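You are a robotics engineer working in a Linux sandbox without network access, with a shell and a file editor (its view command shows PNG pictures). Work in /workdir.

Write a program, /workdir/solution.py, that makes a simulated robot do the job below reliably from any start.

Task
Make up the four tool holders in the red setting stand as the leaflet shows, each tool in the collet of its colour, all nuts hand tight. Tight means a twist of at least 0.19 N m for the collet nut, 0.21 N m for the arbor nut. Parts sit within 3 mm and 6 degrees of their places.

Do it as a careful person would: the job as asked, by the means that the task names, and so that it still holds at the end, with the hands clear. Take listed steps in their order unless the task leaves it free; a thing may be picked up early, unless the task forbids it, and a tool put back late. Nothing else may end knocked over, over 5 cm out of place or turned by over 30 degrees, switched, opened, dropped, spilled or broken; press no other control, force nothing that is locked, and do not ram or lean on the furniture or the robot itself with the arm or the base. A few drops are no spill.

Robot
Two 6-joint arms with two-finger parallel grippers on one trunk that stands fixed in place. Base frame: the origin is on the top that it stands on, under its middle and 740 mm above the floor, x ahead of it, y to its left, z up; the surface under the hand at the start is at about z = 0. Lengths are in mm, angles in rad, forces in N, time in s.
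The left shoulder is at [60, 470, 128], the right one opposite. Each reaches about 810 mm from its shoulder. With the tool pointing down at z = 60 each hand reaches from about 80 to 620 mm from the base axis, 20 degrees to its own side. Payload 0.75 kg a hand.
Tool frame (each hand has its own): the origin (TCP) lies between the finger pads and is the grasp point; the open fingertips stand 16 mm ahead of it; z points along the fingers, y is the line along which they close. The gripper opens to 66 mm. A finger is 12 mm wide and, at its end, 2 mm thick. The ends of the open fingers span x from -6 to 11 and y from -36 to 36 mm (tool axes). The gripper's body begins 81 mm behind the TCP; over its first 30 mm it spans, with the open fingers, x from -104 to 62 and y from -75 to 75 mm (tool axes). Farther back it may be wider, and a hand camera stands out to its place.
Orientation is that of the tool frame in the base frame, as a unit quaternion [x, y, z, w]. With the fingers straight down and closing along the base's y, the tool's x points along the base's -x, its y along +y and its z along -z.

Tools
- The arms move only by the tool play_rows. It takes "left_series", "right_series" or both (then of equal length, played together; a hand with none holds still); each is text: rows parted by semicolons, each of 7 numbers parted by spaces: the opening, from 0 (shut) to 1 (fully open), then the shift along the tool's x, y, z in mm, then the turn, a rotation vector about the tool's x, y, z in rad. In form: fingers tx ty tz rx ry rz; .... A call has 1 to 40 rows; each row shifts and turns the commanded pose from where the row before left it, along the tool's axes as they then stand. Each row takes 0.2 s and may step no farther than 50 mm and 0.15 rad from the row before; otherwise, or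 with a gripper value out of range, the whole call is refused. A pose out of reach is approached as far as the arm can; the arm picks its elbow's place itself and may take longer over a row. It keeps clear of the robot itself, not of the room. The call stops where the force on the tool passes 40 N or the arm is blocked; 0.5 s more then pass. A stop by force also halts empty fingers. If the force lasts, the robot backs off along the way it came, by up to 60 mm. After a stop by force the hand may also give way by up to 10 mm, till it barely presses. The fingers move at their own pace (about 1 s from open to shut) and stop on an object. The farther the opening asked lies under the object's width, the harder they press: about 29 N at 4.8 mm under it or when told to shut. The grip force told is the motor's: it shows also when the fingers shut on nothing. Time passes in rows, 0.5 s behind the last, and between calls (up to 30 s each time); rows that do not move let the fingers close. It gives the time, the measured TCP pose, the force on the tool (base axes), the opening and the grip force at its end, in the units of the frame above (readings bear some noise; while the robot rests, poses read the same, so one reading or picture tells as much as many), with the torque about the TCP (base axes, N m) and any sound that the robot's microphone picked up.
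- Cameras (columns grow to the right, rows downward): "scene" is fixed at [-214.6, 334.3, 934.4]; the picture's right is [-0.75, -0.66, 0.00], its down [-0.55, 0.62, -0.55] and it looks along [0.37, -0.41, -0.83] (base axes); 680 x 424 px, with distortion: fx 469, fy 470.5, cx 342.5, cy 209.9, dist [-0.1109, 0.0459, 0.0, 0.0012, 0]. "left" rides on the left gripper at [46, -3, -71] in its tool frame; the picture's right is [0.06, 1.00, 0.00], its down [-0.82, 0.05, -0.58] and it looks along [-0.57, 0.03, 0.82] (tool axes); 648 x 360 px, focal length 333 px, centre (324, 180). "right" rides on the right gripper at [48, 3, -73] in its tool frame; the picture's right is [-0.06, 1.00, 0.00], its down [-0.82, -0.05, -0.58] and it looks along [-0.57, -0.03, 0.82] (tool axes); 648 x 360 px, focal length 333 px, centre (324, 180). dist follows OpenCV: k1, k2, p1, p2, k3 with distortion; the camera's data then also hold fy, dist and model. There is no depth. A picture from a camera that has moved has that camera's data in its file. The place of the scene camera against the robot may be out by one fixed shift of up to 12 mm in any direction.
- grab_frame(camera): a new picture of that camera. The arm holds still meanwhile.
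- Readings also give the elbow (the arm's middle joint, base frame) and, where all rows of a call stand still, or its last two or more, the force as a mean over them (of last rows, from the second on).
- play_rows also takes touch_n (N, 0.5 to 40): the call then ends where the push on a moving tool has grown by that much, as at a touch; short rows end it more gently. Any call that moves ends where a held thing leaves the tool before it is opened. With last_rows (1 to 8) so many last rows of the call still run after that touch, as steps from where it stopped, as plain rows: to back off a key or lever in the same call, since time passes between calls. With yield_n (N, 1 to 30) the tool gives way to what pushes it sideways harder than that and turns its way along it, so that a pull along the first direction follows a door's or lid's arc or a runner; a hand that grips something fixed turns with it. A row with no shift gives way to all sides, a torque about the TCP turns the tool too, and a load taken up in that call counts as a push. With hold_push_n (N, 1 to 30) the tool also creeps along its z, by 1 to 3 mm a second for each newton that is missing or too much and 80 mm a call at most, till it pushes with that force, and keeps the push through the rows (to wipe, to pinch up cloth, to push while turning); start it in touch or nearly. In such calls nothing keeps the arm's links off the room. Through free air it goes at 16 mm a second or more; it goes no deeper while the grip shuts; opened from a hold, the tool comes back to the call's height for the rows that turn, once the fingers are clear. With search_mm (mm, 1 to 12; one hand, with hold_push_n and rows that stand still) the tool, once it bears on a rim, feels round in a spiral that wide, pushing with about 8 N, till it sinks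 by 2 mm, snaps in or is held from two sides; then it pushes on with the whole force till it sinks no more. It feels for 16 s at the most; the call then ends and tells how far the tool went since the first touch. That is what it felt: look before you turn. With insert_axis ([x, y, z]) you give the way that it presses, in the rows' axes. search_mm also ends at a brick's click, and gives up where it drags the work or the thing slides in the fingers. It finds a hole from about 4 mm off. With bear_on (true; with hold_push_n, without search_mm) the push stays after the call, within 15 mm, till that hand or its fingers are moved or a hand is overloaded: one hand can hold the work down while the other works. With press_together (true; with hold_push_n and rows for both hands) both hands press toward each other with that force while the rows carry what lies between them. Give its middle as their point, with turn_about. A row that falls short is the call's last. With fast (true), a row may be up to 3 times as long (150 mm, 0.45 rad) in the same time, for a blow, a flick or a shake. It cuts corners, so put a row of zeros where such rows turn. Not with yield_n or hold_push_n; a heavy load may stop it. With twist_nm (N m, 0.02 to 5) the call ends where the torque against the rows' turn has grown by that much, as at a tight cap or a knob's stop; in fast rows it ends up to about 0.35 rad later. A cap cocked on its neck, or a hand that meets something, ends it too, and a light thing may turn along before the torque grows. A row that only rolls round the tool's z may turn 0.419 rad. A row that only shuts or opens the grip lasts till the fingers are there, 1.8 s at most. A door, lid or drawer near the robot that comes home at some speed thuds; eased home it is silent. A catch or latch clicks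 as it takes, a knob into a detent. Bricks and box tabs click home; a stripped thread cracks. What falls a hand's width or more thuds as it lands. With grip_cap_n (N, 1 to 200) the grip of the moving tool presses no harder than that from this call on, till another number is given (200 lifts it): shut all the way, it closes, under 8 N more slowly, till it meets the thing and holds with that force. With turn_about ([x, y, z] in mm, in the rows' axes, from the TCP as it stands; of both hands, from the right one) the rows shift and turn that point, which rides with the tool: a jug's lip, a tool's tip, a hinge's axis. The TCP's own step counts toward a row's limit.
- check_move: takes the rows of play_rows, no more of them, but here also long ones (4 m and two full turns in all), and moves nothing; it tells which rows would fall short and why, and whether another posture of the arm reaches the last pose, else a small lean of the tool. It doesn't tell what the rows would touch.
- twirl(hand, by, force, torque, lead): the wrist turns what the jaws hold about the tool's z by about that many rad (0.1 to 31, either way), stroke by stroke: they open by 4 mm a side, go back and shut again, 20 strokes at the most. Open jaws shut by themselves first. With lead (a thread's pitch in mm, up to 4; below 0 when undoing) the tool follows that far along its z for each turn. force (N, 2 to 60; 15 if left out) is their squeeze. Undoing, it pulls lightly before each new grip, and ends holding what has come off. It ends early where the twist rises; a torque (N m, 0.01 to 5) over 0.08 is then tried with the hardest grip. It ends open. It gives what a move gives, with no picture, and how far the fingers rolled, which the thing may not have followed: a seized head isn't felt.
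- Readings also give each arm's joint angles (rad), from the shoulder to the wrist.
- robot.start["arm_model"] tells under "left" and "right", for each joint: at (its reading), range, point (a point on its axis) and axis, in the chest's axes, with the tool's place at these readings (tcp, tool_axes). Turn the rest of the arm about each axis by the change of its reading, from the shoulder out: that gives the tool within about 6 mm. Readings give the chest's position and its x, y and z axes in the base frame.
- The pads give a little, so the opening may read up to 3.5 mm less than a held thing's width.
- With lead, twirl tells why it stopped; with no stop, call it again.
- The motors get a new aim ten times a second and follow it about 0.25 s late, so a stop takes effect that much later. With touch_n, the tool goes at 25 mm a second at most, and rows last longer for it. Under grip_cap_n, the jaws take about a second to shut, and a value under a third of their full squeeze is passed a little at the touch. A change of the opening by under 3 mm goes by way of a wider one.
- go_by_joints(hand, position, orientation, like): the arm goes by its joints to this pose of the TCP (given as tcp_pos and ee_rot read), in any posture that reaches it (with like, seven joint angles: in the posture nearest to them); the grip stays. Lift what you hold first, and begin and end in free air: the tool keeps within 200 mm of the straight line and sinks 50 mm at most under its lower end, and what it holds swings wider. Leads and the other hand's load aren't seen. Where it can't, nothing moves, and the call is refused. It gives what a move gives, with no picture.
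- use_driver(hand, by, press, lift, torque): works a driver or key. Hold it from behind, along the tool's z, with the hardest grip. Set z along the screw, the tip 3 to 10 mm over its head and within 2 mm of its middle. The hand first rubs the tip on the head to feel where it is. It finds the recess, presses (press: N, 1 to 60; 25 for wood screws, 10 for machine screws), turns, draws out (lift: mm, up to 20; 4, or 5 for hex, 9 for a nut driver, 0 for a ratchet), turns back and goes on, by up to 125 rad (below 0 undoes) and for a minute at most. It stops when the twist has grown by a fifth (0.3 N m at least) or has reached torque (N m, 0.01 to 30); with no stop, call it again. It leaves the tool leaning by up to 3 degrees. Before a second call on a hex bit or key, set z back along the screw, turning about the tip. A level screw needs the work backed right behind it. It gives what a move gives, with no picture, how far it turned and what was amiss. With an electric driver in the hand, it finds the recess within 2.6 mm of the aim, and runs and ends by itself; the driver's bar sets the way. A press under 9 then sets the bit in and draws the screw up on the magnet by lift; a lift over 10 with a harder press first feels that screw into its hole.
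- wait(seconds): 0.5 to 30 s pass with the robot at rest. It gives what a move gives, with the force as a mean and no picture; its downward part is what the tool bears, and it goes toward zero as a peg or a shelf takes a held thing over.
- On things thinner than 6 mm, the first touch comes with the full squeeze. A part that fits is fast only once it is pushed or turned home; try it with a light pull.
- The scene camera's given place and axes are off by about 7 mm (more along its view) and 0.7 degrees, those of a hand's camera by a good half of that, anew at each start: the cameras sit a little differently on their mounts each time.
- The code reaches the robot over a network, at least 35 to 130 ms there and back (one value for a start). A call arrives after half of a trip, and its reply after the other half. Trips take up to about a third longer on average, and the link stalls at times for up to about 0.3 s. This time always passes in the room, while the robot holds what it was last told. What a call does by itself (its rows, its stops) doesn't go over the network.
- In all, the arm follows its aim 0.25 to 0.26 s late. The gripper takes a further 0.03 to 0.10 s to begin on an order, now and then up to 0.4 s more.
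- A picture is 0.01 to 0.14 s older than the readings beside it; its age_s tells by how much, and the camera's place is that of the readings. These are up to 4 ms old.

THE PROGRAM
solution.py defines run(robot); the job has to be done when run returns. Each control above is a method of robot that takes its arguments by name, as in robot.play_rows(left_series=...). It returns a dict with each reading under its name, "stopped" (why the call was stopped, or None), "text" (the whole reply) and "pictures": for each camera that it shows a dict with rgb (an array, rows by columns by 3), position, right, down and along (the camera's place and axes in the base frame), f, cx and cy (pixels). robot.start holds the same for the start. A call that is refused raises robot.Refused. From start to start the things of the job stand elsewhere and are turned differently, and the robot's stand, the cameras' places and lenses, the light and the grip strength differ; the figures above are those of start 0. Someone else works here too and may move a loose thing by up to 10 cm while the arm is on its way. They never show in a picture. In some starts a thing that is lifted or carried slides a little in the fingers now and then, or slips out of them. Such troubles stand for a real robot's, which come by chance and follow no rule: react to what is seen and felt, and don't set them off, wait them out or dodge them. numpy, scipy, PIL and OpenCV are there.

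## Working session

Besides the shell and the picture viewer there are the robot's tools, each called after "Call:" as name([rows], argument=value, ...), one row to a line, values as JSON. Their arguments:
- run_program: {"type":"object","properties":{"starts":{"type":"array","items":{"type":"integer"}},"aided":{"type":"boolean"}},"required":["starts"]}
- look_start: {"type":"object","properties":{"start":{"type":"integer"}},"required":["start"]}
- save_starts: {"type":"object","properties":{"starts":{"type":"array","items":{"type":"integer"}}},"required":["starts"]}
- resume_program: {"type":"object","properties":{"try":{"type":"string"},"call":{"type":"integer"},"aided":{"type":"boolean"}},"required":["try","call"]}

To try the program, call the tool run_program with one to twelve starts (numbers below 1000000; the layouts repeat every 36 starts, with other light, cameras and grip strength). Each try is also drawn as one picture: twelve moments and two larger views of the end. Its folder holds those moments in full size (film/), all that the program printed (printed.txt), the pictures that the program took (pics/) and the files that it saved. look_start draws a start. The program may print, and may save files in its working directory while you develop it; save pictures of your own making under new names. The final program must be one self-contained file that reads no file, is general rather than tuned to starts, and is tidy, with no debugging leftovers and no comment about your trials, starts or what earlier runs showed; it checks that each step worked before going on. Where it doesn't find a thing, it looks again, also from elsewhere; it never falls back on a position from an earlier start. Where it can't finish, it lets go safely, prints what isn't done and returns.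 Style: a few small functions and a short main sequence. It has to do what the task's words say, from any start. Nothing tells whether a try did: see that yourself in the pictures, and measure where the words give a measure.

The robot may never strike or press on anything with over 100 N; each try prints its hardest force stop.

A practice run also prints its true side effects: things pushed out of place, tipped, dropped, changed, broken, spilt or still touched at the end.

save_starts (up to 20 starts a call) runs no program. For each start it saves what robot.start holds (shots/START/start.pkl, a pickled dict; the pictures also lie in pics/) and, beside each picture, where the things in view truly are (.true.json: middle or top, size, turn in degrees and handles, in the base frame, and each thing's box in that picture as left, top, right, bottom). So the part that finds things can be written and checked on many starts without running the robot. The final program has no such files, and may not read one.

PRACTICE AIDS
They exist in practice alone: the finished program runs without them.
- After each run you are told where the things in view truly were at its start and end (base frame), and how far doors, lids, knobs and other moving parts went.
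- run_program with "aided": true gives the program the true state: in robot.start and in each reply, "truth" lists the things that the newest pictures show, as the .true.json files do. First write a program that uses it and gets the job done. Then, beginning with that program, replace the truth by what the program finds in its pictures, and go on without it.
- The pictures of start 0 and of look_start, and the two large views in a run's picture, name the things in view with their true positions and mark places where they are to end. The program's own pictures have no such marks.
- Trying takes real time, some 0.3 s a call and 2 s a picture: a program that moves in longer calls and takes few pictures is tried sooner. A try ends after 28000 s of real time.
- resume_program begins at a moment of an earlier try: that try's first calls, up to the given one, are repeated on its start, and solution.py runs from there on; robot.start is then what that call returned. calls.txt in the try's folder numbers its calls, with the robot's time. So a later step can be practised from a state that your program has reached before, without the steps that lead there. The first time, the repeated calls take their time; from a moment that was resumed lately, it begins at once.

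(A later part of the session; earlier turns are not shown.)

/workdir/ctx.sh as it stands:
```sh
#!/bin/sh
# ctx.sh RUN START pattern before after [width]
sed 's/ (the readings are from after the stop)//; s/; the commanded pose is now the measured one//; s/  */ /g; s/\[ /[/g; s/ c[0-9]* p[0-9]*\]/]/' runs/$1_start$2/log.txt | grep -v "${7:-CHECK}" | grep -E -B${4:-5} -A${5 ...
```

Call:
run_program(starts=[92,93,94,95,96,97,98,99,100,101], aided=true)

```text
start 92: the program ran to its end; ended at 1696 s after 1677 calls; force stops 0; side effects: none; picture: runs/035_start92/film.png
truly, at the start (base frame, mm): collet chuck middle [191.0, 170.0, 23.0], turned -14.0 degrees; yellow collet middle [343.0, -31.0, 17.0], turned 32.0 degrees; drill middle [429.0, -452.0, 56.0], turned -91.0 degrees; collet chuck middle [252.0, 406.0, 22.0], turned -81.0 degrees; blue collet middle [245.0, -551.0, 17.0], turned 37.0 degrees; reamer middle [432.0, -308.0, 58.0], turned -91.0 degrees; collet chuck middle [94.0, 176.0, 22.0], turned -50.0 degrees; green collet middle [37.0, -172.0, 17.0], turned 63.0 degrees; end mill middle [430.0, -380.0, 50.0], turned -91.0 degrees; brush arbor middle [348.0, 121.0, 22.0], turned -157.0 degrees; spacer sleeve middle [392.0, -342.0, 32.0], turned 70.0 degrees; brush washer middle [226.0, -418.0, 29.0], turned -91.0 degrees; collet nut middle [312.0, -305.0, 35.0], turned -91.0 degrees; collet nut middle [298.0, -384.0, 35.0], turned -34.0 degrees; collet nut middle [372.0, -431.0, 35.0], turned 24.0 degrees; arbor nut middle [225.0, -477.0, 31.0], turned -91.0 degrees
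truly, at the end (base frame, mm): collet chuck middle [245.0, -62.0, 77.0], turned 89.0 degrees; yellow collet middle [245.0, 108.0, 135.0], turned -1.0 degrees; drill middle [245.0, 108.0, 166.0], turned -8.0 degrees; collet chuck middle [245.0, 108.0, 77.0], turned -91.0 degrees; reamer middle [245.0, 22.0, 168.0], turned -48.0 degrees; collet chuck middle [245.0, 22.0, 77.0], turned 89.0 degrees; green collet middle [245.0, -62.0, 135.0], turned 70.0 degrees; end mill middle [245.0, -63.0, 160.0], turned -40.0 degrees; brush arbor middle [245.0, -148.0, 91.0], turned 89.0 degrees; deburring brush middle [245.0, -148.0, 141.0], turned -71.0 degrees; brush washer middle [245.0, -148.0, 152.0], turned -64.0 degrees; collet nut middle [245.0, -62.0, 142.0], turned 65.0 degrees; collet nut middle [245.0, 22.0, 142.0], turned 130.0 degrees; collet nut middle [245.0, 108.0, 142.0], turned -135.0 degrees; arbor nut middle [245.0, -148.0, 164.0], turned 131.0 degrees; collet board middle [322.0, -377.0, 12.0], turned -92.0 degrees
Starting over: the drill was not where it had been
All four holders are made up.

start 93: the program ran to its end; ended at 1768 s after 1904 calls; force stops 0; side effects: none; picture: runs/035_start93/film.png
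truly, at the start (base frame, mm): collet chuck middle [380.0, 17.0, 22.0], turned 20.0 degrees; yellow collet middle [576.0, -389.0, 17.0], turned 98.0 degrees; drill middle [453.0, -367.0, 56.0], turned -90.0 degrees; collet chuck middle [243.0, 426.0, 23.0], turned -108.0 degrees; blue collet middle [518.0, -435.0, 17.0], turned 58.0 degrees; reamer middle [453.0, -223.0, 58.0], turned -90.0 degrees; collet chuck middle [315.0, 237.0, 22.0], turned 9.0 degrees; green collet middle [543.0, -310.0, 17.0], turned -39.0 degrees; end mill middle [453.0, -295.0, 50.0], turned -90.0 degrees; brush arbor middle [398.0, 444.0, 22.0], turned -1.0 degrees; deburring brush middle [250.0, -265.0, 31.0], turned -90.0 degrees; brush washer middle [396.0, -341.0, 29.0], turned 140.0 degrees; collet nut middle [355.0, -219.0, 35.0], turned 169.0 degrees; collet nut middle [333.0, -295.0, 35.0], turned -90.0 degrees; collet nut middle [333.0, -367.0, 35.0], turned -90.0 degrees; arbor nut middle [250.0, -397.0, 31.0], turned -90.0 degrees
truly, at the end (base frame, mm): collet chuck middle [295.0, -13.0, 77.0], turned 89.0 degrees; yellow collet middle [295.0, 157.0, 135.0], turned 30.0 degrees; drill middle [295.0, 157.0, 166.0], turned -156.0 degrees; collet chuck middle [295.0, 72.0, 77.0], turned 89.0 degrees; blue collet middle [295.0, 72.0, 135.0], turned 67.0 degrees; reamer middle [295.0, 72.0, 168.0], turned 159.0 degrees; collet chuck middle [295.0, 157.0, 77.0], turned 89.0 degrees; end mill middle [296.0, -12.0, 160.0], turned -53.0 degrees; brush arbor middle [295.0, -97.0, 91.0], turned 89.0 degrees; spacer sleeve middle [295.0, -97.0, 126.0], turned -137.0 degrees; deburring brush middle [295.0, -97.0, 141.0], turned -77.0 degrees; brush washer middle [295.0, -97.0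, 152.0], turned 175.0 degrees; collet nut middle [295.0, 157.0, 142.0], turned 95.0 degrees; collet nut middle [295.0, 72.0, 142.0], turned 179.0 degrees; collet nut middle [295.0, -13.0, 142.0], turned 81.0 degrees; arbor nut middle [295.0, -97.0, 164.0], turned 99.0 degrees
Starting over: the reamer was not where it had been
Starting over: there is no way to take the reamer
Starting over: there is no way to take the reamer
Starting over: there is no way to take the reamer
Starting over: there is no way to take the reamer
Starting over: the reamer was not where it had been
All four holders are made up.

start 94: the program ran to its end; ended at 1656 s after 1516 calls; force stops 0; side effects: none; picture: runs/035_start94/film.png
truly, at the start (base frame, mm): collet chuck middle [216.0, 455.0, 22.0], turned 9.0 degrees; yellow collet middle [373.0, -468.0, 17.0], turned -98.0 degrees; drill middle [451.0, -354.0, 56.0], turned -88.0 degrees; collet chuck middle [300.0, 261.0, 22.0], turned -161.0 degrees; blue collet middle [552.0, -170.0, 17.0], turned 96.0 degrees; reamer middle [445.0, -210.0, 58.0], turned -88.0 degrees; collet chuck middle [395.0, 64.0, 22.0], turned -45.0 degrees; green collet middle [531.0, -422.0, 17.0], turned -139.0 degrees; end mill middle [448.0, -282.0, 50.0], turned -88.0 degrees; brush arbor middle [390.0, 464.0, 22.0], turned -4.0 degrees; spacer sleeve middle [241.0, -190.0, 32.0], turned -88.0 degrees; deburring brush middle [247.0, -250.0, 31.0], turned 0.0 degrees; brush washer middle [251.0, -389.0, 29.0], turned 151.0 degrees; collet nut middle [339.0, -246.0, 35.0], turned 3.0 degrees; collet nut middle [395.0, -181.0, 35.0], turned 96.0 degrees; collet nut middle [331.0, -359.0, 35.0], turned -88.0 degrees
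truly, at the end (base frame, mm): collet chuck middle [295.0, 73.0, 77.0], turned 89.0 degrees; yellow collet middle [295.0, 158.0, 135.0], turned 149.0 degrees; drill middle [295.0, 158.0, 166.0], turned -177.0 degrees; collet chuck middle [295.0, 158.0, 77.0], turned 89.0 degrees; blue collet middle [295.0, 73.0, 135.0], turned -13.0 degrees; reamer middle [294.0, 73.0, 168.0], turned -59.0 degrees; collet chuck middle [295.0, -12.0, 77.0], turned -91.0 degrees; green collet middle [295.0, -13.0, 135.0], turned -92.0 degrees; end mill middle [295.0, -13.0, 160.0], turned -64.0 degrees; brush arbor middle [295.0, -98.0, 91.0], turned 89.0 degrees; spacer sleeve middle [295.0, -98.0, 126.0], turned 44.0 degrees; deburring brush middle [295.0, -98.0, 141.0], turned 12.0 degrees; brush washer middle [295.0, -98.0, 152.0], turned -175.0 degrees; collet nut middle [295.0, 73.0, 142.0], turned -66.0 degrees; collet nut middle [295.0, -12.0, 142.0], turned -86.0 degrees; collet nut middle [295.0, 158.0, 142.0], turned -165.0 degrees
All four holders are made up.

start 95: the program ran to its end; ended at 1552 s after 1629 calls; force stops 0; side effects: none; picture: runs/035_start95/film.png
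truly, at the start (base frame, mm): collet chuck middle [401.0, -15.0, 22.0], turned -12.0 degrees; yellow collet middle [191.0, -486.0, 17.0], turned 97.0 degrees; collet chuck middle [202.0, 411.0, 22.0], turned -84.0 degrees; blue collet middle [77.0, -236.0, 17.0], turned -82.0 degrees; reamer middle [453.0, -223.0, 58.0], turned -90.0 degrees; collet chuck middle [153.0, 142.0, 22.0], turned -67.0 degrees; green collet middle [429.0, 49.0, 17.0], turned -27.0 degrees; brush arbor middle [373.0, 87.0, 22.0], turned 166.0 degrees; spacer sleeve middle [273.0, -187.0, 32.0], turned -167.0 degrees; deburring brush middle [250.0, -265.0, 31.0], turned -90.0 degrees; brush washer middle [405.0, -254.0, 29.0], turned -97.0 degrees; collet nut middle [333.0, -223.0, 35.0], turned -90.0 degrees; collet nut middle [338.0, -309.0, 35.0], turned -99.0 degrees; collet nut middle [333.0, -367.0, 35.0], turned -90.0 degrees; arbor nut middle [250.0, -397.0, 31.0], turned -90.0 degrees; collet board middle [345.0, -295.0, 12.0], turned -90.0 degrees
truly, at the end (base frame, mm): collet chuck middle [295.0, 73.0, 77.0], turned -91.0 degrees; yellow collet middle [295.0, 157.0, 135.0], turned -161.0 degrees; drill middle [295.0, 157.0, 166.0], turned -175.0 degrees; collet chuck middle [295.0, 157.0, 77.0], turned 89.0 degrees; blue collet middle [295.0, 73.0, 135.0], turned -99.0 degrees; reamer middle [295.0, 73.0, 168.0], turned -68.0 degrees; collet chuck middle [295.0, -12.0, 77.0], turned -91.0 degrees; end mill middle [295.0, -12.0, 160.0], turned -57.0 degrees; brush arbor middle [295.0, -97.0, 91.0], turned -91.0 degrees; spacer sleeve middle [295.0, -97.0, 126.0], turned -146.0 degrees; deburring brush middle [295.0, -97.0, 141.0], turned -71.0 degrees; brush washer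 middle [295.0, -97.0, 152.0], turned -72.0 degrees; collet nut middle [295.0, 157.0, 142.0], turned 104.0 degrees; collet nut middle [295.0, 73.0, 142.0], turned 50.0 degrees; collet nut middle [295.0, -12.0, 142.0], turned 115.0 degrees; arbor nut middle [295.0, -97.0, 164.0], turned 123.0 degrees
Starting over: the fingers missed the chuck
Starting over: there is no free way for the right arm
Starting over: the right arm was stopped on its way
Starting over: the right hand was stopped
All four holders are made up.

start 96: the program ran to its end; ended at 1525 s after 1548 calls; force stops 0; side effects: none; picture: runs/035_start96/film.png
truly, at the start (base frame, mm): collet chuck middle [284.0, 138.0, 23.0], turned -77.0 degrees; yellow collet middle [462.0, -142.0, 17.0], turned 114.0 degrees; drill middle [453.0, -467.0, 56.0], turned -90.0 degrees; collet chuck middle [314.0, 376.0, 22.0], turned 141.0 degrees; reamer middle [453.0, -323.0, 58.0], turned -90.0 degrees; collet chuck middle [442.0, 137.0, 22.0], turned 102.0 degrees; green collet middle [241.0, -573.0, 17.0], turned 36.0 degrees; end mill middle [453.0, -395.0, 50.0], turned -90.0 degrees; brush arbor middle [149.0, 194.0, 22.0], turned -31.0 degrees; deburring brush middle [250.0, -365.0, 31.0], turned -90.0 degrees; brush washer middle [250.0, -438.0, 29.0], turned -90.0 degrees; collet nut middle [333.0, -323.0, 35.0], turned -90.0 degrees; collet nut middle [333.0, -395.0, 35.0], turned -90.0 degrees; collet nut middle [333.0, -467.0, 35.0], turned -90.0 degrees; arbor nut middle [280.0, -501.0, 31.0], turned 11.0 degrees; holder carrier middle [264.0, 238.0, 40.0], turned -84.0 degrees
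truly, at the end (base frame, mm): collet chuck middle [295.0, 57.0, 77.0], turned -91.0 degrees; yellow collet middle [295.0, 57.0, 135.0], turned -125.0 degrees; drill middle [295.0, 57.0, 166.0], turned -32.0 degrees; collet chuck middle [295.0, -27.0, 77.0], turned -91.0 degrees; blue collet middle [295.0, -28.0, 135.0], turned 28.0 degrees; reamer middle [295.0, -28.0, 168.0], turned -107.0 degrees; collet chuck middle [295.0, -112.0, 77.0], turned 89.0 degrees; green collet middle [295.0, -112.0, 135.0], turned -16.0 degrees; end mill middle [295.0, -112.0, 160.0], turned -91.0 degrees; brush arbor middle [295.0, -197.0, 91.0], turned -91.0 degrees; deburring brush middle [295.0, -197.0, 141.0], turned -115.0 degrees; brush washer middle [295.0, -197.0, 152.0], turned -86.0 degrees; collet nut middle [295.0, -27.0, 142.0], turned 82.0 degrees; collet nut middle [295.0, -112.0, 142.0], turned 81.0 degrees; collet nut middle [295.0, 57.0, 142.0], turned 157.0 degrees; arbor nut middle [295.0, -197.0, 164.0], turned -146.0 degrees
Starting over: the chuck was not where it had been
Starting over: the right arm was stopped on its way
All four holders are made up.

start 97: the program ran to its end; ended at 2227 s after 1977 calls; force stops 1, the hardest at 40 N; side effects: none; picture: runs/035_start97/film.png
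truly, at the start (base frame, mm): collet chuck middle [447.0, 191.0, 22.0], turned 94.0 degrees; yellow collet middle [310.0, -179.0, 11.0], turned 172.0 degrees; drill middle [457.0, -394.0, 56.0], turned -84.0 degrees; collet chuck middle [167.0, 338.0, 22.0], turned 63.0 degrees; blue collet middle [522.0, -216.0, 17.0], turned 109.0 degrees; reamer middle [443.0, -251.0, 58.0], turned -84.0 degrees; collet chuck middle [365.0, 57.0, 22.0], turned 67.0 degrees; green collet middle [143.0, 7.0, 17.0], turned -75.0 degrees; end mill middle [450.0, -322.0, 50.0], turned -84.0 degrees; brush arbor middle [202.0, 81.0, 23.0], turned -17.0 degrees; spacer sleeve middle [342.0, -336.0, 32.0], turned 95.0 degrees; deburring brush middle [245.0, -312.0, 31.0], turned -84.0 degrees; brush washer middle [252.0, -385.0, 29.0], turned -84.0 degrees; collet nut middle [323.0, -262.0, 35.0], turned -84.0 degrees; collet nut middle [403.0, -422.0, 35.0], turned 87.0 degrees; collet nut middle [325.0, -429.0, 35.0], turned -137.0 degrees
truly, at the end (base frame, mm): collet chuck middle [295.0, -13.0, 77.0], turned -90.0 degrees; yellow collet middle [295.0, 158.0, 135.0], turned -110.0 degrees; drill middle [457.0, -394.0, 56.0], turned -84.0 degrees; collet chuck middle [295.0, 158.0, 77.0], turned 90.0 degrees; blue collet middle [522.0, -216.0, 17.0], turned 109.0 degrees; reamer middle [443.0, -251.0, 58.0], turned -84.0 degrees; collet chuck middle [295.0, 72.0, 77.0], turned 91.0 degrees; end mill middle [450.0, -322.0, 50.0], turned -84.0 degrees; brush arbor middle [295.0, -97.0, 91.0], turned -91.0 degrees; spacer sleeve middle [342.0, -336.0, 32.0], turned 95.0 degrees; deburring brush middle [245.0, -312.0, 31.0], turned -84.0 degrees; brush washer middle [252.0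, -385.0, 29.0], turned -84.0 degrees; collet nut middle [323.0, -262.0, 35.0], turned -84.0 degrees; collet nut middle [403.0, -422.0, 35.0], turned 87.0 degrees; collet nut middle [325.0, -429.0, 35.0], turned -137.0 degrees; arbor nut middle [258.0, -444.0, 31.0], turned -84.0 degrees
Starting over: the right arm was stopped on its way
Starting over: there is no way to take the blue collet
Starting over: there is no way to take the blue collet
Starting over: there is no way to take the blue collet
Starting over: there is no way to take the blue collet
Starting over: there is no way to take the blue collet
The blue collet is not to be found.
Not done: blue collet at T5, green collet at T6, drill at T4, reamer at T5, end mill at T6, collet nut at T4, collet nut at T5, collet nut at T6, spacer at T7, brush at T7, washer at T7, arbor nut at T7

start 98: the program ran to its end; ended at 1459 s after 1404 calls; force stops 0; side effects: none; picture: runs/035_start98/film.png
truly, at the start (base frame, mm): collet chuck middle [140.0, 319.0, 22.0], turned 42.0 degrees; yellow collet middle [389.0, -240.0, 17.0], turned -10.0 degrees; drill middle [459.0, -565.0, 56.0], turned -86.0 degrees; collet chuck middle [207.0, -101.0, 22.0], turned 6.0 degrees; blue collet middle [299.0, -721.0, 17.0], turned 55.0 degrees; reamer middle [450.0, -421.0, 58.0], turned -86.0 degrees; collet chuck middle [136.0, 135.0, 22.0], turned -61.0 degrees; green collet middle [162.0, -333.0, 17.0], turned -3.0 degrees; end mill middle [455.0, -493.0, 50.0], turned -86.0 degrees; brush arbor middle [365.0, 121.0, 22.0], turned -167.0 degrees; spacer sleeve middle [373.0, -407.0, 32.0], turned -91.0 degrees; deburring brush middle [250.0, -476.0, 31.0], turned -86.0 degrees; brush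 washer middle [255.0, -549.0, 29.0], turned -86.0 degrees; collet nut middle [402.0, -484.0, 35.0], turned -25.0 degrees; collet nut middle [335.0, -501.0, 35.0], turned -86.0 degrees; collet nut middle [364.0, -565.0, 35.0], turned 45.0 degrees
truly, at the end (base frame, mm): collet chuck middle [295.0, -127.0, 77.0], turned 89.0 degrees; yellow collet middle [295.0, -42.0, 135.0], turned 9.0 degrees; drill middle [295.0, -42.0, 166.0], turned -13.0 degrees; collet chuck middle [295.0, -213.0, 77.0], turned -91.0 degrees; blue collet middle [294.0, -127.0, 135.0], turned 149.0 degrees; reamer middle [294.0, -127.0, 168.0], turned -43.0 degrees; collet chuck middle [295.0, -42.0, 77.0], turned 89.0 degrees; green collet middle [295.0, -212.0, 135.0], turned 0.0 degrees; end mill middle [295.0, -212.0, 160.0], turned 45.0 degrees; brush arbor middle [295.0, -297.0, 91.0], turned 89.0 degrees; deburring brush middle [295.0, -297.0, 141.0], turned -50.0 degrees; brush washer middle [295.0, -297.0, 152.0], turned -20.0 degrees; collet nut middle [295.0, -213.0, 142.0], turned 156.0 degrees; collet nut middle [295.0, -42.0, 142.0], turned 145.0 degrees; collet nut middle [295.0, -127.0, 142.0], turned -164.0 degrees; arbor nut middle [295.0, -297.0, 164.0], turned 142.0 degrees
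All four holders are made up.

start 99: the program ran to its end; ended at 1391 s after 1308 calls; force stops 0; side effects: none; picture: runs/035_start99/film.png
truly, at the start (base frame, mm): collet chuck middle [46.0, 194.0, 23.0], turned 37.0 degrees; yellow collet middle [342.0, -639.0, 17.0], turned 13.0 degrees; drill middle [453.0, -567.0, 56.0], turned -90.0 degrees; collet chuck middle [50.0, 113.0, 22.0], turned -67.0 degrees; blue collet middle [648.0, -503.0, 17.0], turned -156.0 degrees; reamer middle [453.0, -423.0, 58.0], turned -90.0 degrees; collet chuck middle [374.0, -37.0, 22.0], turned -57.0 degrees; green collet middle [97.0, -273.0, 17.0], turned 30.0 degrees; end mill middle [453.0, -495.0, 50.0], turned -90.0 degrees; brush arbor middle [113.0, -151.0, 23.0], turned 151.0 degrees; spacer sleeve middle [250.0, -395.0, 32.0], turned -90.0 degrees; deburring brush middle [250.0, -465.0, 31.0], turned -90.0 degrees; brush washer middle [397.0, -534.0, 29.0], turned 27.0 degrees; collet nut middle [333.0, -423.0, 35.0], turned -90.0 degrees; collet nut middle [333.0, -495.0, 35.0], turned -90.0 degrees; collet nut middle [333.0, -567.0, 35.0], turned -90.0 degrees
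truly, at the end (base frame, mm): collet chuck middle [295.0, -42.0, 77.0], turned -91.0 degrees; yellow collet middle [296.0, -42.0, 135.0], turned 149.0 degrees; drill middle [296.0, -42.0, 166.0], turned -21.0 degrees; collet chuck middle [295.0, -128.0, 77.0], turned 89.0 degrees; blue collet middle [295.0, -127.0, 135.0], turned -3.0 degrees; reamer middle [295.0, -128.0, 168.0], turned -21.0 degrees; collet chuck middle [295.0, -212.0, 77.0], turned 89.0 degrees; green collet middle [296.0, -212.0, 135.0], turned -5.0 degrees; end mill middle [296.0, -212.0, 160.0], turned -46.0 degrees; brush arbor middle [295.0, -297.0, 91.0], turned 89.0 degrees; deburring brush middle [295.0, -298.0, 141.0], turned -17.0 degrees; brush washer middle [295.0, -297.0, 152.0], turned 68.0 degrees; collet nut middle [295.0, -128.0, 142.0], turned 96.0 degrees; collet nut middle [295.0, -212.0, 142.0], turned 96.0 degrees; collet nut middle [295.0, -42.0, 142.0], turned 107.0 degrees; arbor nut middle [295.0, -297.0, 164.0], turned 140.0 degrees
Starting over: the chuck cannot be given as it is held
All four holders are made up.

start 100: the program ran to its end; ended at 1499 s after 1445 calls; force stops 0; side effects: none; picture: runs/035_start100/film.png
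truly, at the start (base frame, mm): collet chuck middle [162.0, 57.0, 22.0], turned -96.0 degrees; yellow collet middle [131.0, -125.0, 17.0], turned 175.0 degrees; drill middle [449.0, -490.0, 56.0], turned -89.0 degrees; collet chuck middle [337.0, 75.0, 20.0], turned -155.0 degrees; blue collet middle [77.0, -151.0, 17.0], turned -159.0 degrees; reamer middle [447.0, -346.0, 58.0], turned -89.0 degrees; collet chuck middle [175.0, 227.0, 22.0], turned 106.0 degrees; green collet middle [217.0, -557.0, 11.0], turned 37.0 degrees; end mill middle [448.0, -418.0, 50.0], turned -89.0 degrees; brush arbor middle [376.0, 184.0, 22.0], turned -99.0 degrees; spacer sleeve middle [244.0, -321.0, 32.0], turned -89.0 degrees; deburring brush middle [245.0, -391.0, 31.0], turned -89.0 degrees; brush washer middle [246.0, -464.0, 29.0], turned -89.0 degrees; collet nut middle [327.0, -348.0, 35.0], turned -89.0 degrees; collet nut middle [328.0, -420.0, 35.0], turned -89.0 degrees; collet nut middle [343.0, -505.0, 35.0], turned -65.0 degrees
truly, at the end (base frame, mm): collet chuck middle [245.0, 58.0, 77.0], turned -91.0 degrees; yellow collet middle [245.0, 58.0, 135.0], turned 178.0 degrees; drill middle [245.0, 58.0, 166.0], turned -5.0 degrees; collet chuck middle [245.0, -113.0, 77.0], turned -91.0 degrees; blue collet middle [245.0, -27.0, 135.0], turned -167.0 degrees; reamer middle [245.0, -27.0, 168.0], turned -31.0 degrees; collet chuck middle [245.0, -27.0, 77.0], turned -91.0 degrees; green collet middle [245.0, -112.0, 135.0], turned -81.0 degrees; end mill middle [245.0, -112.0, 160.0], turned -35.0 degrees; brush arbor middle [245.0, -197.0, 91.0], turned 89.0 degrees; spacer sleeve middle [245.0, -197.0, 126.0], turned 35.0 degrees; deburring brush middle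 [245.0, -197.0, 141.0], turned -47.0 degrees; brush washer middle [245.0, -197.0, 152.0], turned -15.0 degrees; collet nut middle [245.0, -27.0, 142.0], turned 101.0 degrees; collet nut middle [245.0, -113.0, 142.0], turned 95.0 degrees; collet nut middle [245.0, 58.0, 142.0], turned -99.0 degrees
Starting over: the arbor was not where it had been
Starting over: the right hand was stopped
All four holders are made up.

start 101: the program ran to its end; ended at 1362 s after 1318 calls; force stops 0; side effects: none; picture: runs/035_start101/film.png
truly, at the start (base frame, mm): collet chuck middle [387.0, 278.0, 22.0], turned -140.0 degrees; yellow collet middle [383.0, -179.0, 17.0], turned 36.0 degrees; drill middle [453.0, -467.0, 56.0], turned -90.0 degrees; collet chuck middle [240.0, 328.0, 73.0], turned -85.0 degrees; blue collet middle [370.0, -558.0, 17.0], turned 134.0 degrees; reamer middle [453.0, -323.0, 58.0], turned -90.0 degrees; collet chuck middle [96.0, 330.0, 22.0], turned -161.0 degrees; green collet middle [400.0, -56.0, 17.0], turned 169.0 degrees; end mill middle [453.0, -395.0, 50.0], turned -90.0 degrees; brush arbor middle [144.0, 237.0, 22.0], turned 101.0 degrees; deburring brush middle [250.0, -365.0, 31.0], turned -90.0 degrees; brush washer middle [250.0, -438.0, 29.0], turned -90.0 degrees; collet nut middle [333.0, -323.0, 35.0], turned -90.0 degrees; collet nut middle [339.0, -467.0, 35.0], turned 100.0 degrees; collet nut middle [402.0, -371.0, 35.0], turned -74.0 degrees; arbor nut middle [250.0, -497.0, 31.0], turned -90.0 degrees
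truly, at the end (base frame, mm): collet chuck middle [295.0, -27.0, 77.0], turned -91.0 degrees; yellow collet middle [295.0, 57.0, 135.0], turned -79.0 degrees; drill middle [295.0, 58.0, 166.0], turned -22.0 degrees; collet chuck middle [295.0, -112.0, 77.0], turned -91.0 degrees; blue collet middle [295.0, -27.0, 135.0], turned -163.0 degrees; reamer middle [295.0, -27.0, 168.0], turned -84.0 degrees; collet chuck middle [295.0, 57.0, 77.0], turned -91.0 degrees; green collet middle [295.0, -112.0, 135.0], turned -166.0 degrees; end mill middle [295.0, -112.0, 160.0], turned -46.0 degrees; brush arbor middle [295.0, -198.0, 91.0], turned 89.0 degrees; deburring brush middle [295.0, -198.0, 141.0], turned -69.0 degrees; brush washer middle [295.0, -198.0, 152.0], turned -77.0 degrees; collet nut middle [295.0, -112.0, 142.0], turned 67.0 degrees; collet nut middle [295.0, 57.0, 142.0], turned -58.0 degrees; collet nut middle [295.0, -27.0, 142.0], turned 126.0 degrees; arbor nut middle [295.0, -198.0, 164.0], turned 124.0 degrees
All four holders are made up.
```

```bash
cd /workdir && python summ.py 035 | cut -c1-220 | head -40; ./ctx.sh 035 97 "DONE yellow collet" 0 70 190 | head -90
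```

```text
035_start92 done 17 1695.9 c1677 p171  cpu 174 rss 396 BAD ['TRUE arbor nut [225.0, -477.0, 86.0] yaw -91.0 tilt 0'] {'SEARCH': 1, 'the drill was not where it had been ': 1} tw [0.48, 0.61, 0.49, 0.46]
035_start93 done 17 1768.4 c1904 p173  cpu 177 rss 401   {'SEARCH': 3, 'the reamer was not where it had been ': 2, 'there is no way to take the reamer ': 4, 'not in': 1} tw [0.55, 0.62, 0.48, 0.47]
035_start94 done 17 1656.1 c1516 p152  cpu 169 rss 410   {} tw [0.51, 0.47, 0.52, 0.41]
035_start95 done 17 1551.6 c1629 p154  cpu 170 rss 393 BAD ['TRUE arbor nut [251.0, -398.0, 88.0] yaw -89.0 tilt 1'] {'the fingers missed the chuck ': 1, 'SEARCH': 2, 'there is no free way for the right arm ': 1, 'the ri
035_start96 done 17 1525.0 c1548 p161  cpu 163 rss 388   {'SEARCH': 3, 'the chuck was not where it had been ': 1, 'left the tool': 1, 'the right arm was stopped on its way ': 1, 'gone': 1} tw [0.55, 0.66, 0.54, 0.49]
035_start97 done 5 2227.3 c1977 p397  cpu 324 rss 392   {'SEARCH': 11, 'the right arm was stopped on its way ': 1, 'felt in': 1, 'there is no way to take the blue collet ': 5} tw []
035_start98 done 17 1459.3 c1404 p140  cpu 143 rss 394   {} tw [0.53, 0.55, 0.55, 0.46]
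035_start99 done 17 1390.5 c1308 p139  cpu 176 rss 404   {'SEARCH': 1, 'the chuck cannot be given as it is held ': 1} tw [0.48, 0.49, 0.58, 0.49]
035_start100 done 17 1498.8 c1445 p161  cpu 199 rss 392   {'SEARCH': 3, 'the arbor was not where it had been ': 1, 'left the tool': 1, 'the right hand was stopped ': 1} tw [0.67, 0.47, 0.52, 0.49]
035_start101 done 17 1361.9 c1318 p138  cpu 142 rss 400   {} tw [0.56, 0.5, 0.45, 0.47]
[841.1] DONE yellow collet 0
[845.3] look blue collet pic [95] match 0.30 [-0.35 1.12 -0.98] at [499.66 -210.47 12.85] [0.72 -0.24 0.65]
[845.3] TRUE blue collet [522.0, -216.0, 17.0] yaw 109.0 tilt 0 [0.0, 34.0]
[845.3] TROUBLE there is no way to take the blue collet 
[852.0] look blue collet pic [96] match 0.28 [2.26 -1.1 -0.33] at [501.61 -212.61 12.52] [0.74 -0.18 0.65]
[852.0] TRUE blue collet [522.0, -216.0, 17.0] yaw 109.0 tilt 0 [0.0, 34.0]
[852.0] TROUBLE there is no way to take the blue collet 
[863.8] look blue collet pic [97] match 0.22 [-3.92 -0. 0.78] at [498.61 -210.84 12.94] [0.69 -0.29 0.67]
[863.8] TRUE blue collet [522.0, -216.0, 17.0] yaw 109.0 tilt 0 [0.0, 34.0]
[863.8] TROUBLE there is no way to take the blue collet 
[871.8] look blue collet pic [98] match 0.15 [3.02 1.86 0.05] at [501.96 -208.76 12.75] [0.67 -0.3 0.68]
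[878.6] look blue collet pic [99] match 0.27 [2.02 1.25 -0.99] at [501.23 -209.15 11.55] [0.65 -0.31 0.69]
[878.6] TRUE blue collet [522.0, -216.0, 17.0] yaw 109.0 tilt 0 [0.0, 34.0]
[878.6] TROUBLE there is no way to take the blue collet 
[883.8] SEARCH blue collet
[906.9] follow up blue collet 0.21 [498.15 -208.77 41.17]
[934.6] follow up blue collet 0.10 [531.43 -217.61 12.7 ]
[1068.3] SEARCH blue collet
[1077.3] follow up blue collet 0.18 [528.77 -216.96 12.66]
[1231.1] SEARCH blue collet
[1282.5] follow up blue collet 0.11 [520.79 -223.44 12.64]
[1417.9] SEARCH blue collet
[1458.1] follow up blue collet 0.20 [518.36 -218.68 12.67]
[1464.8] found blue collet 0.39 [519.59 -230.7 30.06] [-0. -0. 1.]
[1469.5] look blue collet pic [225] match 0.43 [-1.85 2.41 0.1 ] at [517.74 -228.29 13.26] [-0. -0. 1.]
[1469.5] TRUE blue collet [522.0, -216.0, 17.0] yaw 109.0 tilt 0 [0.0, 34.0]
[1469.5] TROUBLE there is no way to take the blue collet 
[1478.1] SEARCH blue collet
[1619.8] SEARCH blue collet
[1765.2] SEARCH blue collet
[1815.1] follow up blue collet 0.15 [516.02 -227.55 28.04]
[1922.8] SEARCH blue collet
[2077.0] SEARCH blue collet
[2227.3] END cpu 324 rss 392
```

```bash
cd /workdir && cat src/g_find.py; sed -n 1,94p src/h_parts.py; sed -n 175,290p src/h_parts.py
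```

```text
# ---------------------------------------------------------------- finding the fixtures

BOARD_TOP = 24.0
BOARD_SIZE = np.array([260.0, 244.0])
TOOL_HOLES = np.array([[108.0, y, BOARD_TOP - SOCKET_DEPTH] for y in (-72, 0, 72)])
LEAFLET_LEAN, LEAFLET_WIDTH, LEAFLET_HEIGHT = np.radians(30), 420.0, 268.0


def slab(pose, low, high, top):
    return carried(pose, grid(span(low[X], high[X], 3), span(low[Y], high[Y], 3), [top]))


def printed_points(views):
    """Places of the small features that several views share beyond the stand."""
    sift, features, points = cv2.SIFT_create(600), [], [np.zeros((0, 3))]
    for view in views:
        beyond = view.on_level(np.dstack(np.indices((HEIGHT, WIDTH))[::-1]), 0)[..., X] > 420
        keys, looks = sift.detectAndCompute(cv2.cvtColor(view.rgb, cv2.COLOR_RGB2GRAY), (beyond & view.free).astype(np.uint8))
        if len(keys) < 20:
            continue
        rays, looks = view.rays(np.array([key.pt for key in keys])), unit(looks)
        for eye, other_rays, other_looks in features:
            alike = looks @ other_looks.T
            match = alike.argmax(1)
            mutual = (alike.argmax(0)[match] == np.arange(len(match))) & (alike.max(1) > 0.85)
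            own, other = rays[mutual], other_rays[match[mutual]]
            normal = np.cross(own, other)
            reach = (np.cross(eye - view.eye, other) * normal).sum(1) / (length(normal) ** 2 + 1e-12)
            meet = (np.abs(unit(normal) @ (eye - view.eye)) < 2) & (length(normal) > 0.15) & (reach > 50)
            points.append((view.eye + reach[:, None] * own)[meet])
        features.append((view.eye, rays, looks))
    return np.vstack(points)


def find_leaflet(views):
    """Points on top of the leaflet and its prop, or None."""
    points = printed_points(views)
    points = points[(np.abs(points - [580, 0, 145]) < [220, 650, 130]).all(1)]
    on_sheet, best = points[:0], None
    for yaw in np.radians(span(-30, 30, 0.5)):
        turned = carried(spin(Z, -yaw), points)
        foot = turned[:, X] - np.tan(LEAFLET_LEAN) * turned[:, Z]
        line = np.convolve(np.bincount(np.clip(foot, 0, 999).astype(int), minlength=9), np.ones(5), "same").argmax()
        if np.sum(np.abs(foot - line) < 3) > len(on_sheet):
            on_sheet, best = turned[np.abs(foot - line) < 3], spin(Z, yaw) @ shift([line, 0, 0])
    if len(on_sheet) < 40:
        return None
    across = np.sort(on_sheet[:, Y])
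    first = np.argmax(np.searchsorted(across, across + LEAFLET_WIDTH - 20) - np.arange(len(across)))
    across = across[(across >= across[first]) & (across < across[first] + LEAFLET_WIDTH - 20)]
    cover = grid(span(-4, 230, 3), span(across[-2] - LEAFLET_WIDTH + 5, across[1] + LEAFLET_WIDTH - 5, 3), [0])
    cover[:, Z] = np.clip((cover[:, X] + 4) / np.tan(LEAFLET_LEAN), 6, LEAFLET_HEIGHT)
    return carried(best, cover)


def consensus(views, images, height):
    """The mean of the views' images on a level, steep and near views counting most, and the weight behind it."""
    rows, columns = np.ogrid[:PLAN_SHAPE[0], :PLAN_SHAPE[1]]
    total, weights = 0, 1e-6
    for view, image in zip(views, images):
        below, drop = (view.eye[:2] - PLAN_CORNER) / PLAN_CELL, (view.eye[Z] - height) / PLAN_CELL
        weight = (drop ** 2 / ((rows - below[X]) ** 2 + (columns - below[Y]) ** 2 + drop ** 2)).astype(np.float32) ** 3
        total = total + view.plan(image * view.free, height) * weight
        weights = weights + view.plan(view.free, height) * weight
    return (total / weights).astype(np.float32), weights


def find_board(views):
    """The pose of the wooden board, or None."""
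    wood, weight = consensus(views, (view.mask("wood") for view in views), BOARD_TOP)
    gain = ((wood - 0.35) * (weight > 0.02)).astype(np.float32)
    best, best_score = None, 0.2 * BOARD_SIZE.prod() / PLAN_CELL ** 2
    for yaw in np.radians(span(-44, 44, 1)):
        outline = carried(spin(Z, yaw), np.array([[-1, -1, 0], [1, -1, 0], [1, 1, 0], [-1, 1, 0]]) * np.r_[BOARD_SIZE / 2, 0])
        shape = cv2.fillConvexPoly(np.zeros((181, 181), np.float32), np.round(outline[:, [Y, X]] / PLAN_CELL + 90).astype(np.int32), 1)
        score = cv2.filter2D(gain, -1, shape, borderType=cv2.BORDER_CONSTANT) * BOARD_SIZE.prod() / PLAN_CELL ** 2 / shape.sum()
        if score.max() > best_score:
            best, best_score = shift(plan_points(score == score.max(), 0)[0]) @ spin(Z, yaw), score.max()
    return best


def find_rack(views):
    """The pose of the rack of white pots, or None."""
    bright, weight = consensus(views, (np.minimum(view.hsv(view.rgb)[..., 2], 1.15) * view.mask("white") for view in views), RACK_POT.top)
    radius = np.hypot(*np.ogrid[-20:21, -20:21]) * PLAN_CELL
    bands = [((radius > low) & (radius < high)).astype(np.float32) for low, high in ((10, 15), (19, 25), (29, 35))]
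    inner, rim, outer = (cv2.filter2D(bright, -1, band / band.sum()) for band in bands)
    rims = (rim - np.maximum(inner, outer)) * (weight > 0.05)
    places = plan_points((rims > 0.1) & (rims == cv2.dilate(rims, np.ones((3, 3)))), 0)
    corners = grid([0, RACK_PITCH], [0, RACK_PITCH], [0])
    poses = (shift(places)[:, None] @ spin(Z, circle(240))).reshape(-1, 4, 4)
    scores = np.sort(rims[plan_cells(carried(poses, corners))], 1)[:, 1:].mean(1)
    return poses[scores.argmax()] @ shift([RACK_PITCH / 2, RACK_PITCH / 2, 0]) if np.any(scores > 0.12) else None


# ---------------------------------------------------------------- finding the parts

# Slopes at which short parts, cutters and holders are sought: as laid out, as fallen, and in any way.
LAID_OUT = [90], [90], [0]
FALLEN = [90, 0, -90], [90, 0, 14, -14], [0, 14, -14]
ANY_WAY = span(-90, 90, 30), span(-30, 90, 10), span(-90, 90, 15)
# Pixels within which edges are sought, step by step.
FAR_WINDOWS, NEAR_WINDOWS, FINE_WINDOWS = (5, 3.5, 2.5, 2), (10, 7, 5, 3, 2), (4, 3, 2, 2)
# Matches below which a part counts as absent, above which it counts as found, and above which there is no doubt.
ABSENT, FOUND, CERTAIN = 0.07, 0.2, 0.35


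def rough_match(view, image, kind, points, axes):
    """How well a view's image of grain and mark fits parts with their marks at the points and with these axes."""
    toward = unit(view.eye - points)
    aspect = np.round(np.arccos(np.clip((toward * axes).sum(1), -1, 1)) / np.pi * (len(kind.signs) - 1)).astype(int)
    side = unit(np.cross(axes, toward))
    frames = (np.stack([np.cross(side, axes), side, axes], 1) @ view.pose[:3, :3]).astype(np.float32)
    origins = ((points - view.eye) @ view.pose[:3, :3])[:, None].astype(np.float32)
    seen = np.concatenate([kind.edge_points[aspect], kind.face_points[aspect]], 1) @ frames + origins
    flat = seen[..., :2] / np.maximum(seen[..., 2:], 5)
    values = sample(image, flat * view.arm.lens.focal + view.arm.lens.centre.astype(np.float32))
    tangents = kind.tangents[aspect] @ frames
    count = tangents.shape[1]
    u, v = np.moveaxis(tangents[..., :2] - flat[:, :count] * tangents[..., 2:], -1, 0)
    edges = (((v * v - u * u) * values[:, :count, 0] - 2 * u * v * values[:, :count, 1]) / (u * u + v * v + 0.01)).mean(1)
    return edges + 0.4 * (values[:, count:, 2] * kind.signs[aspect]).sum(1)


def attitudes(kind, slopes):
    """Ways in which a part may rest: the axes for each slope (degrees), with the height of the mark over the support."""
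    slopes = slopes[2 if kind.name in HOLDERS else 1 if kind.name in CUTTERS else 0]
    for slope in np.radians([slope for slope in slopes if slope >= 0 or kind.name not in EITHER_WAY_UP]):
        headings = circle(int(44.5 * np.cos(slope)) + 1)
        axes = np.c_[np.cos(slope) * np.cos(headings), np.cos(slope) * np.sin(headings), np.sin(slope) + 0 * headings]
        sunk = SOCKET_DEPTH * (kind.name in CUTTERS and slope > 1.5)
        yield axes, np.max((kind.solid.start - [0, kind.mark_height]) @ [np.cos(slope), -np.sin(slope)]) - sunk


def view_worth(view, heights, points):
    """How good a view is for each point: near, from above and unhidden."""
    offset = view.eye - points
    worth = np.minimum(offset[:, Z] / length(offset), 0.85) ** 2 / np.maximum(length(offset), 150) * (offset[:, Z] > 0.4 * length(offset))
    worth *= view.shows(view.project(points[:, None] + 14 * grid([-1, 1], [-1, 1], [0]))).all(1)
    worth[worth > 0] *= ~heights.hides(view.eye, points[worth > 0] + 12 * UP)
    return worth


def likely_points(cell, views, marks, height, spreading, supports, near):
    """Points at a height over each of the supports near which the views show a mark; if a point is given, only those around it."""
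    points, heights = [], cell.heights()
    for support in supports:
        mark, weight = consensus(views, marks, height + support)
        likely = cv2.dilate(mark * (weight > 0.01), np.ones((2 * int(spreading / PLAN_CELL) + 1,) * 2)) > 0.3
        likely[1::2], likely[:, 1::2] = False, False
        level = plan_points(likely, height + support)
        supported = (cell.on_board(level) == (support == BOARD_TOP)) & (heights.top(level) > support - 5)
        points.append(level[supported if near is None else length((level - near)[:, :2]) < 50])
    return np.vstack(points)


def scored(views, images, kind, heights, points, axes):
    """For each point of a kind's mark a row: how well the best of the axes fits, the point and that axis."""
    points = points[(heights.top(points) < points[:, Z]) & (np.abs(points[:, :2] - TABLE_MIDDLE) < TABLE_REACH).all(1)]
    worth = np.array([view_worth(view, heights, points) for view in views])
    worth *= worth >= np.sort(worth, axis=0)[-min(4, len(views))]
    scores = np.zeros((len(points), len(axes)))
    for view, image, own in zip(views, images, worth / (worth.sum(0) + 1e-3)):
        shown = np.flatnonzero(own)
        for part in np.array_split(shown, len(shown) * len(axes) // 4000 + 1) if len(shown) else []:
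            score = rough_match(view, image, kind, np.repeat(points[part], len(axes), 0), np.tile(axes, (len(part), 1)))
            scores[part] += own[part, None] * score.reshape(len(part), -1)
    return np.c_[scores.max(1), points, axes[scores.argmax(1)]]


def guesses(cell, views, kind, heights, slopes, near):
    """Yields poses that may be those of a kind's parts, the likeliest first."""
    images, options = [np.dstack([view.grain, view.softened(view.mask(kind.mark))]) for view in views], []
    supports = (0, BOARD_TOP, POT.bottom, POT.top)[:2 if slopes is LAID_OUT else 3 if near is None else 4]
    for axes, height in attitudes(kind, slopes):
        spreading = 0.7 * kind.solid.radius * (abs(axes[0, Z]) > 0.6)
        points = likely_points(cell, views, [image[..., 2] for image in images], height, spreading, supports, near)
        options.append(scored(views, images, kind, heights, points, axes))
    for berth in cell.berths(kind.name):
        points = berth + grid(span(-6, 6, 2), span(-6, 6, 2), [kind.mark_height])
        options.append(scored(views, images, kind, heights, points, UP[None]))
    options = np.vstack(options)
    while np.any(options[:, 0] > 0.1):
        _, point, axis = np.split(options[options[:, 0].argmax()], [1, 4])
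        yield pointing(point, axis) @ shift(-kind.mark_height * UP)
        options = options[(length(options[:, 1:4] - point) > 15) | (options[:, 4:] @ axis < 0.9)]


def colour_fit(views, thing, others):

def candidates(cell, views, kind, slopes, near=None):
    """What may be parts of a kind in the views, apart from the known things: pairs of thing and match."""
    heights, taken, found = cell.heights(), cell.around(), []
    for pose in guesses(cell, views, kind, heights, slopes, near):
        thing = Thing(kind.name, kind.solid, pose)
        if not overlap(thing, taken):
            own = best_views(views, heights, thing)
            thing, match = fitted(own, thing, taken, resting_doubt(thing), FAR_WINDOWS)
            found.append((thing, match * (0.75 if near is not None and len(own) < len(views) else 1)))
            taken += [thing] if match > CERTAIN and near is None else []
        if len(found) > (9 if kind.name in HOLDERS or near is not None else kind.count + 2):
            break
    found.sort(key=lambda entry: -entry[1])
    if near is not None:
        found += [polished(views, thing, taken) for thing, match in found[:3] if ABSENT < match < CERTAIN]
    return sorted(found, key=lambda entry: -entry[1])


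def recognise(cell, views, names, slopes, near=None):
    """Adds the missing parts of these kinds that the views show to the known things."""
    found = [entry for name in names if cell.missing(name) for entry in candidates(cell, views, KINDS[name], slopes, near)]
    for thing, match in sorted(found, key=lambda entry: -entry[1]):
        if match > FOUND + 0.03 * min(cell.tries_at(thing), 3) and cell.missing(thing.name) and not overlap(thing, cell.around()):
            cell.things.append(thing)
            dbg("found", thing.name, "%.2f" % match, thing.centre, thing.axis)


def survey(cell, views):
    """Looks over the table and notes the fixtures and the parts on it."""
    heights = cell.heights()
    worth = (heights.top(TABLE_POINTS) < TABLE_POINTS[:, Z]).astype(float)
    for view in views:
        view.update()
        worth[well_seen(view.arm, (view.reading + view.arm.offsets)[None], TABLE_POINTS)[0] & ~heights.hides(view.eye, TABLE_POINTS)] *= 0.15
    for arm in cell.arms[::-1]:
        views += sweep(cell, arm, TABLE_POINTS, worth, 14)
    note_fixtures(cell, views)
    recognise(cell, views, KINDS, LAID_OUT)
    for hole in cell.sockets:
        if cell.column(hole.centre) == [hole]:
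            with suppress(Trouble):
                recognise(cell, [look_at(cell, cell.arms, Thing("drill", KINDS["drill"].solid, hole.pose), 0.7)], CUTTERS, LAID_OUT)


def note_fixtures(cell, views):
    leaflet, cell.board, rack = find_leaflet(views), find_board(views), find_rack(views)
    if leaflet is None or cell.board is None:
        raise Trouble("the leaflet or the board is not to be seen")
    cell.slabs = [leaflet, slab(cell.board, -BOARD_SIZE / 2, BOARD_SIZE / 2, BOARD_TOP), slab(cell.stand, (-54, -180), (39, 180), POT.bottom)]
    cell.sockets = [Thing("socket", socket(6), cell.board @ shift(point)) for point in TOOL_HOLES]
    if rack is not None:
        cell.slabs.append(slab(rack, (-81, -81), (81, 81), RACK_POT.bottom))
        cell.rack_pots = [Thing("rack", RACK_POT, rack @ shift(point * RACK_PITCH)) for point in grid([-0.5, 0.5], [-0.5, 0.5], [0])]
    cell.surveyed = True


def forget_gone(cell, views):
    """Forgets the loose parts that near views should show but do not. Cutters show too faintly for that."""
    for thing in cell.loose(set(KINDS) - set(CUTTERS)):
        near = [view for view in views if length(view.eye - thing.centre) < 330]
        near = best_views(near, cell.heights([thing]), thing) if near else []
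        if near and fitted(near, thing, cell.around([thing]), resting_doubt(thing), NEAR_WINDOWS)[1] < ABSENT:
            dbg("gone", thing.name, thing.centre)
            cell.forget(thing, thing.centre)


def look_closely(cell, thing):
    """Seeks a missing part from two sides where it is expected."""
    with suppress(Trouble):
        close = [look_at(cell, cell.arms, thing, 0.8)]
        close.append(look_at(cell, cell.arms, thing, 1.0, close))
        forget_gone(cell, close)
        recognise(cell, close, HOLDERS if thing.name in HOLDERS else [thing.name], ANY_WAY, thing.mark)


def follow_up(cell, views, name, least, tried):
    """Takes a closer look at what resembles a missing part in the views, unless it was tried before."""
    forget_gone(cell, views[-3:])
    for thing, match in candidates(cell, views, KINDS[name], FALLEN)[:4]:
        if cell.missing(name) and match >= least and all(length((thing.mark - point)[:2]) > 30 for point in tried):
            dbg("follow up", name, "%.2f" % match, thing.mark)
            tried.append(thing.mark)
            look_closely(cell, thing)


def search(cell, name, earlier):
    """Seeks the missing parts of a kind: by earlier views, around the place where one was last, then all over the table."""
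    tried, last = [], cell.last_seen.get(name, place(cell.stand if name in HOLDERS + COLLETS else cell.board))
    if earlier:
        follow_up(cell, earlier, name, ABSENT, tried)
    for radius in (130, 280, 1500):
        points, views = TABLE_POINTS[length((TABLE_POINTS - last)[:, :2]) < radius], []
        worth = (cell.heights().top(points) < points[:, Z] + 30).astype(float)
        for arm in sorted(cell.arms, key=lambda arm: length(place(arm.base) - last)):
            for view in sweep(cell, arm, points, worth, 0.08 * len(points) ** 0.7, 400) if cell.missing(name) else ():
                views.append(view)
                follow_up(cell, [view], name, 2 * ABSENT, tried)
                if not cell.missing(name):
                    return
        if views and cell.missing(name):
            follow_up(cell, views, name, ABSENT / 2, tried)


def seek_missing(cell, needed=None, earlier=()):
    """Searches once for each kind of part that is missing, and up to five times for the one that is needed now."""
    for name in list(KINDS) * 2:
        while cell.missing(name) and cell.searches[name] < (5 if name == needed and not cell.loose([name]) else 1):
            cell.searches[name] += 1
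            dbg("SEARCH", name)
            search(cell, name, earlier)
```

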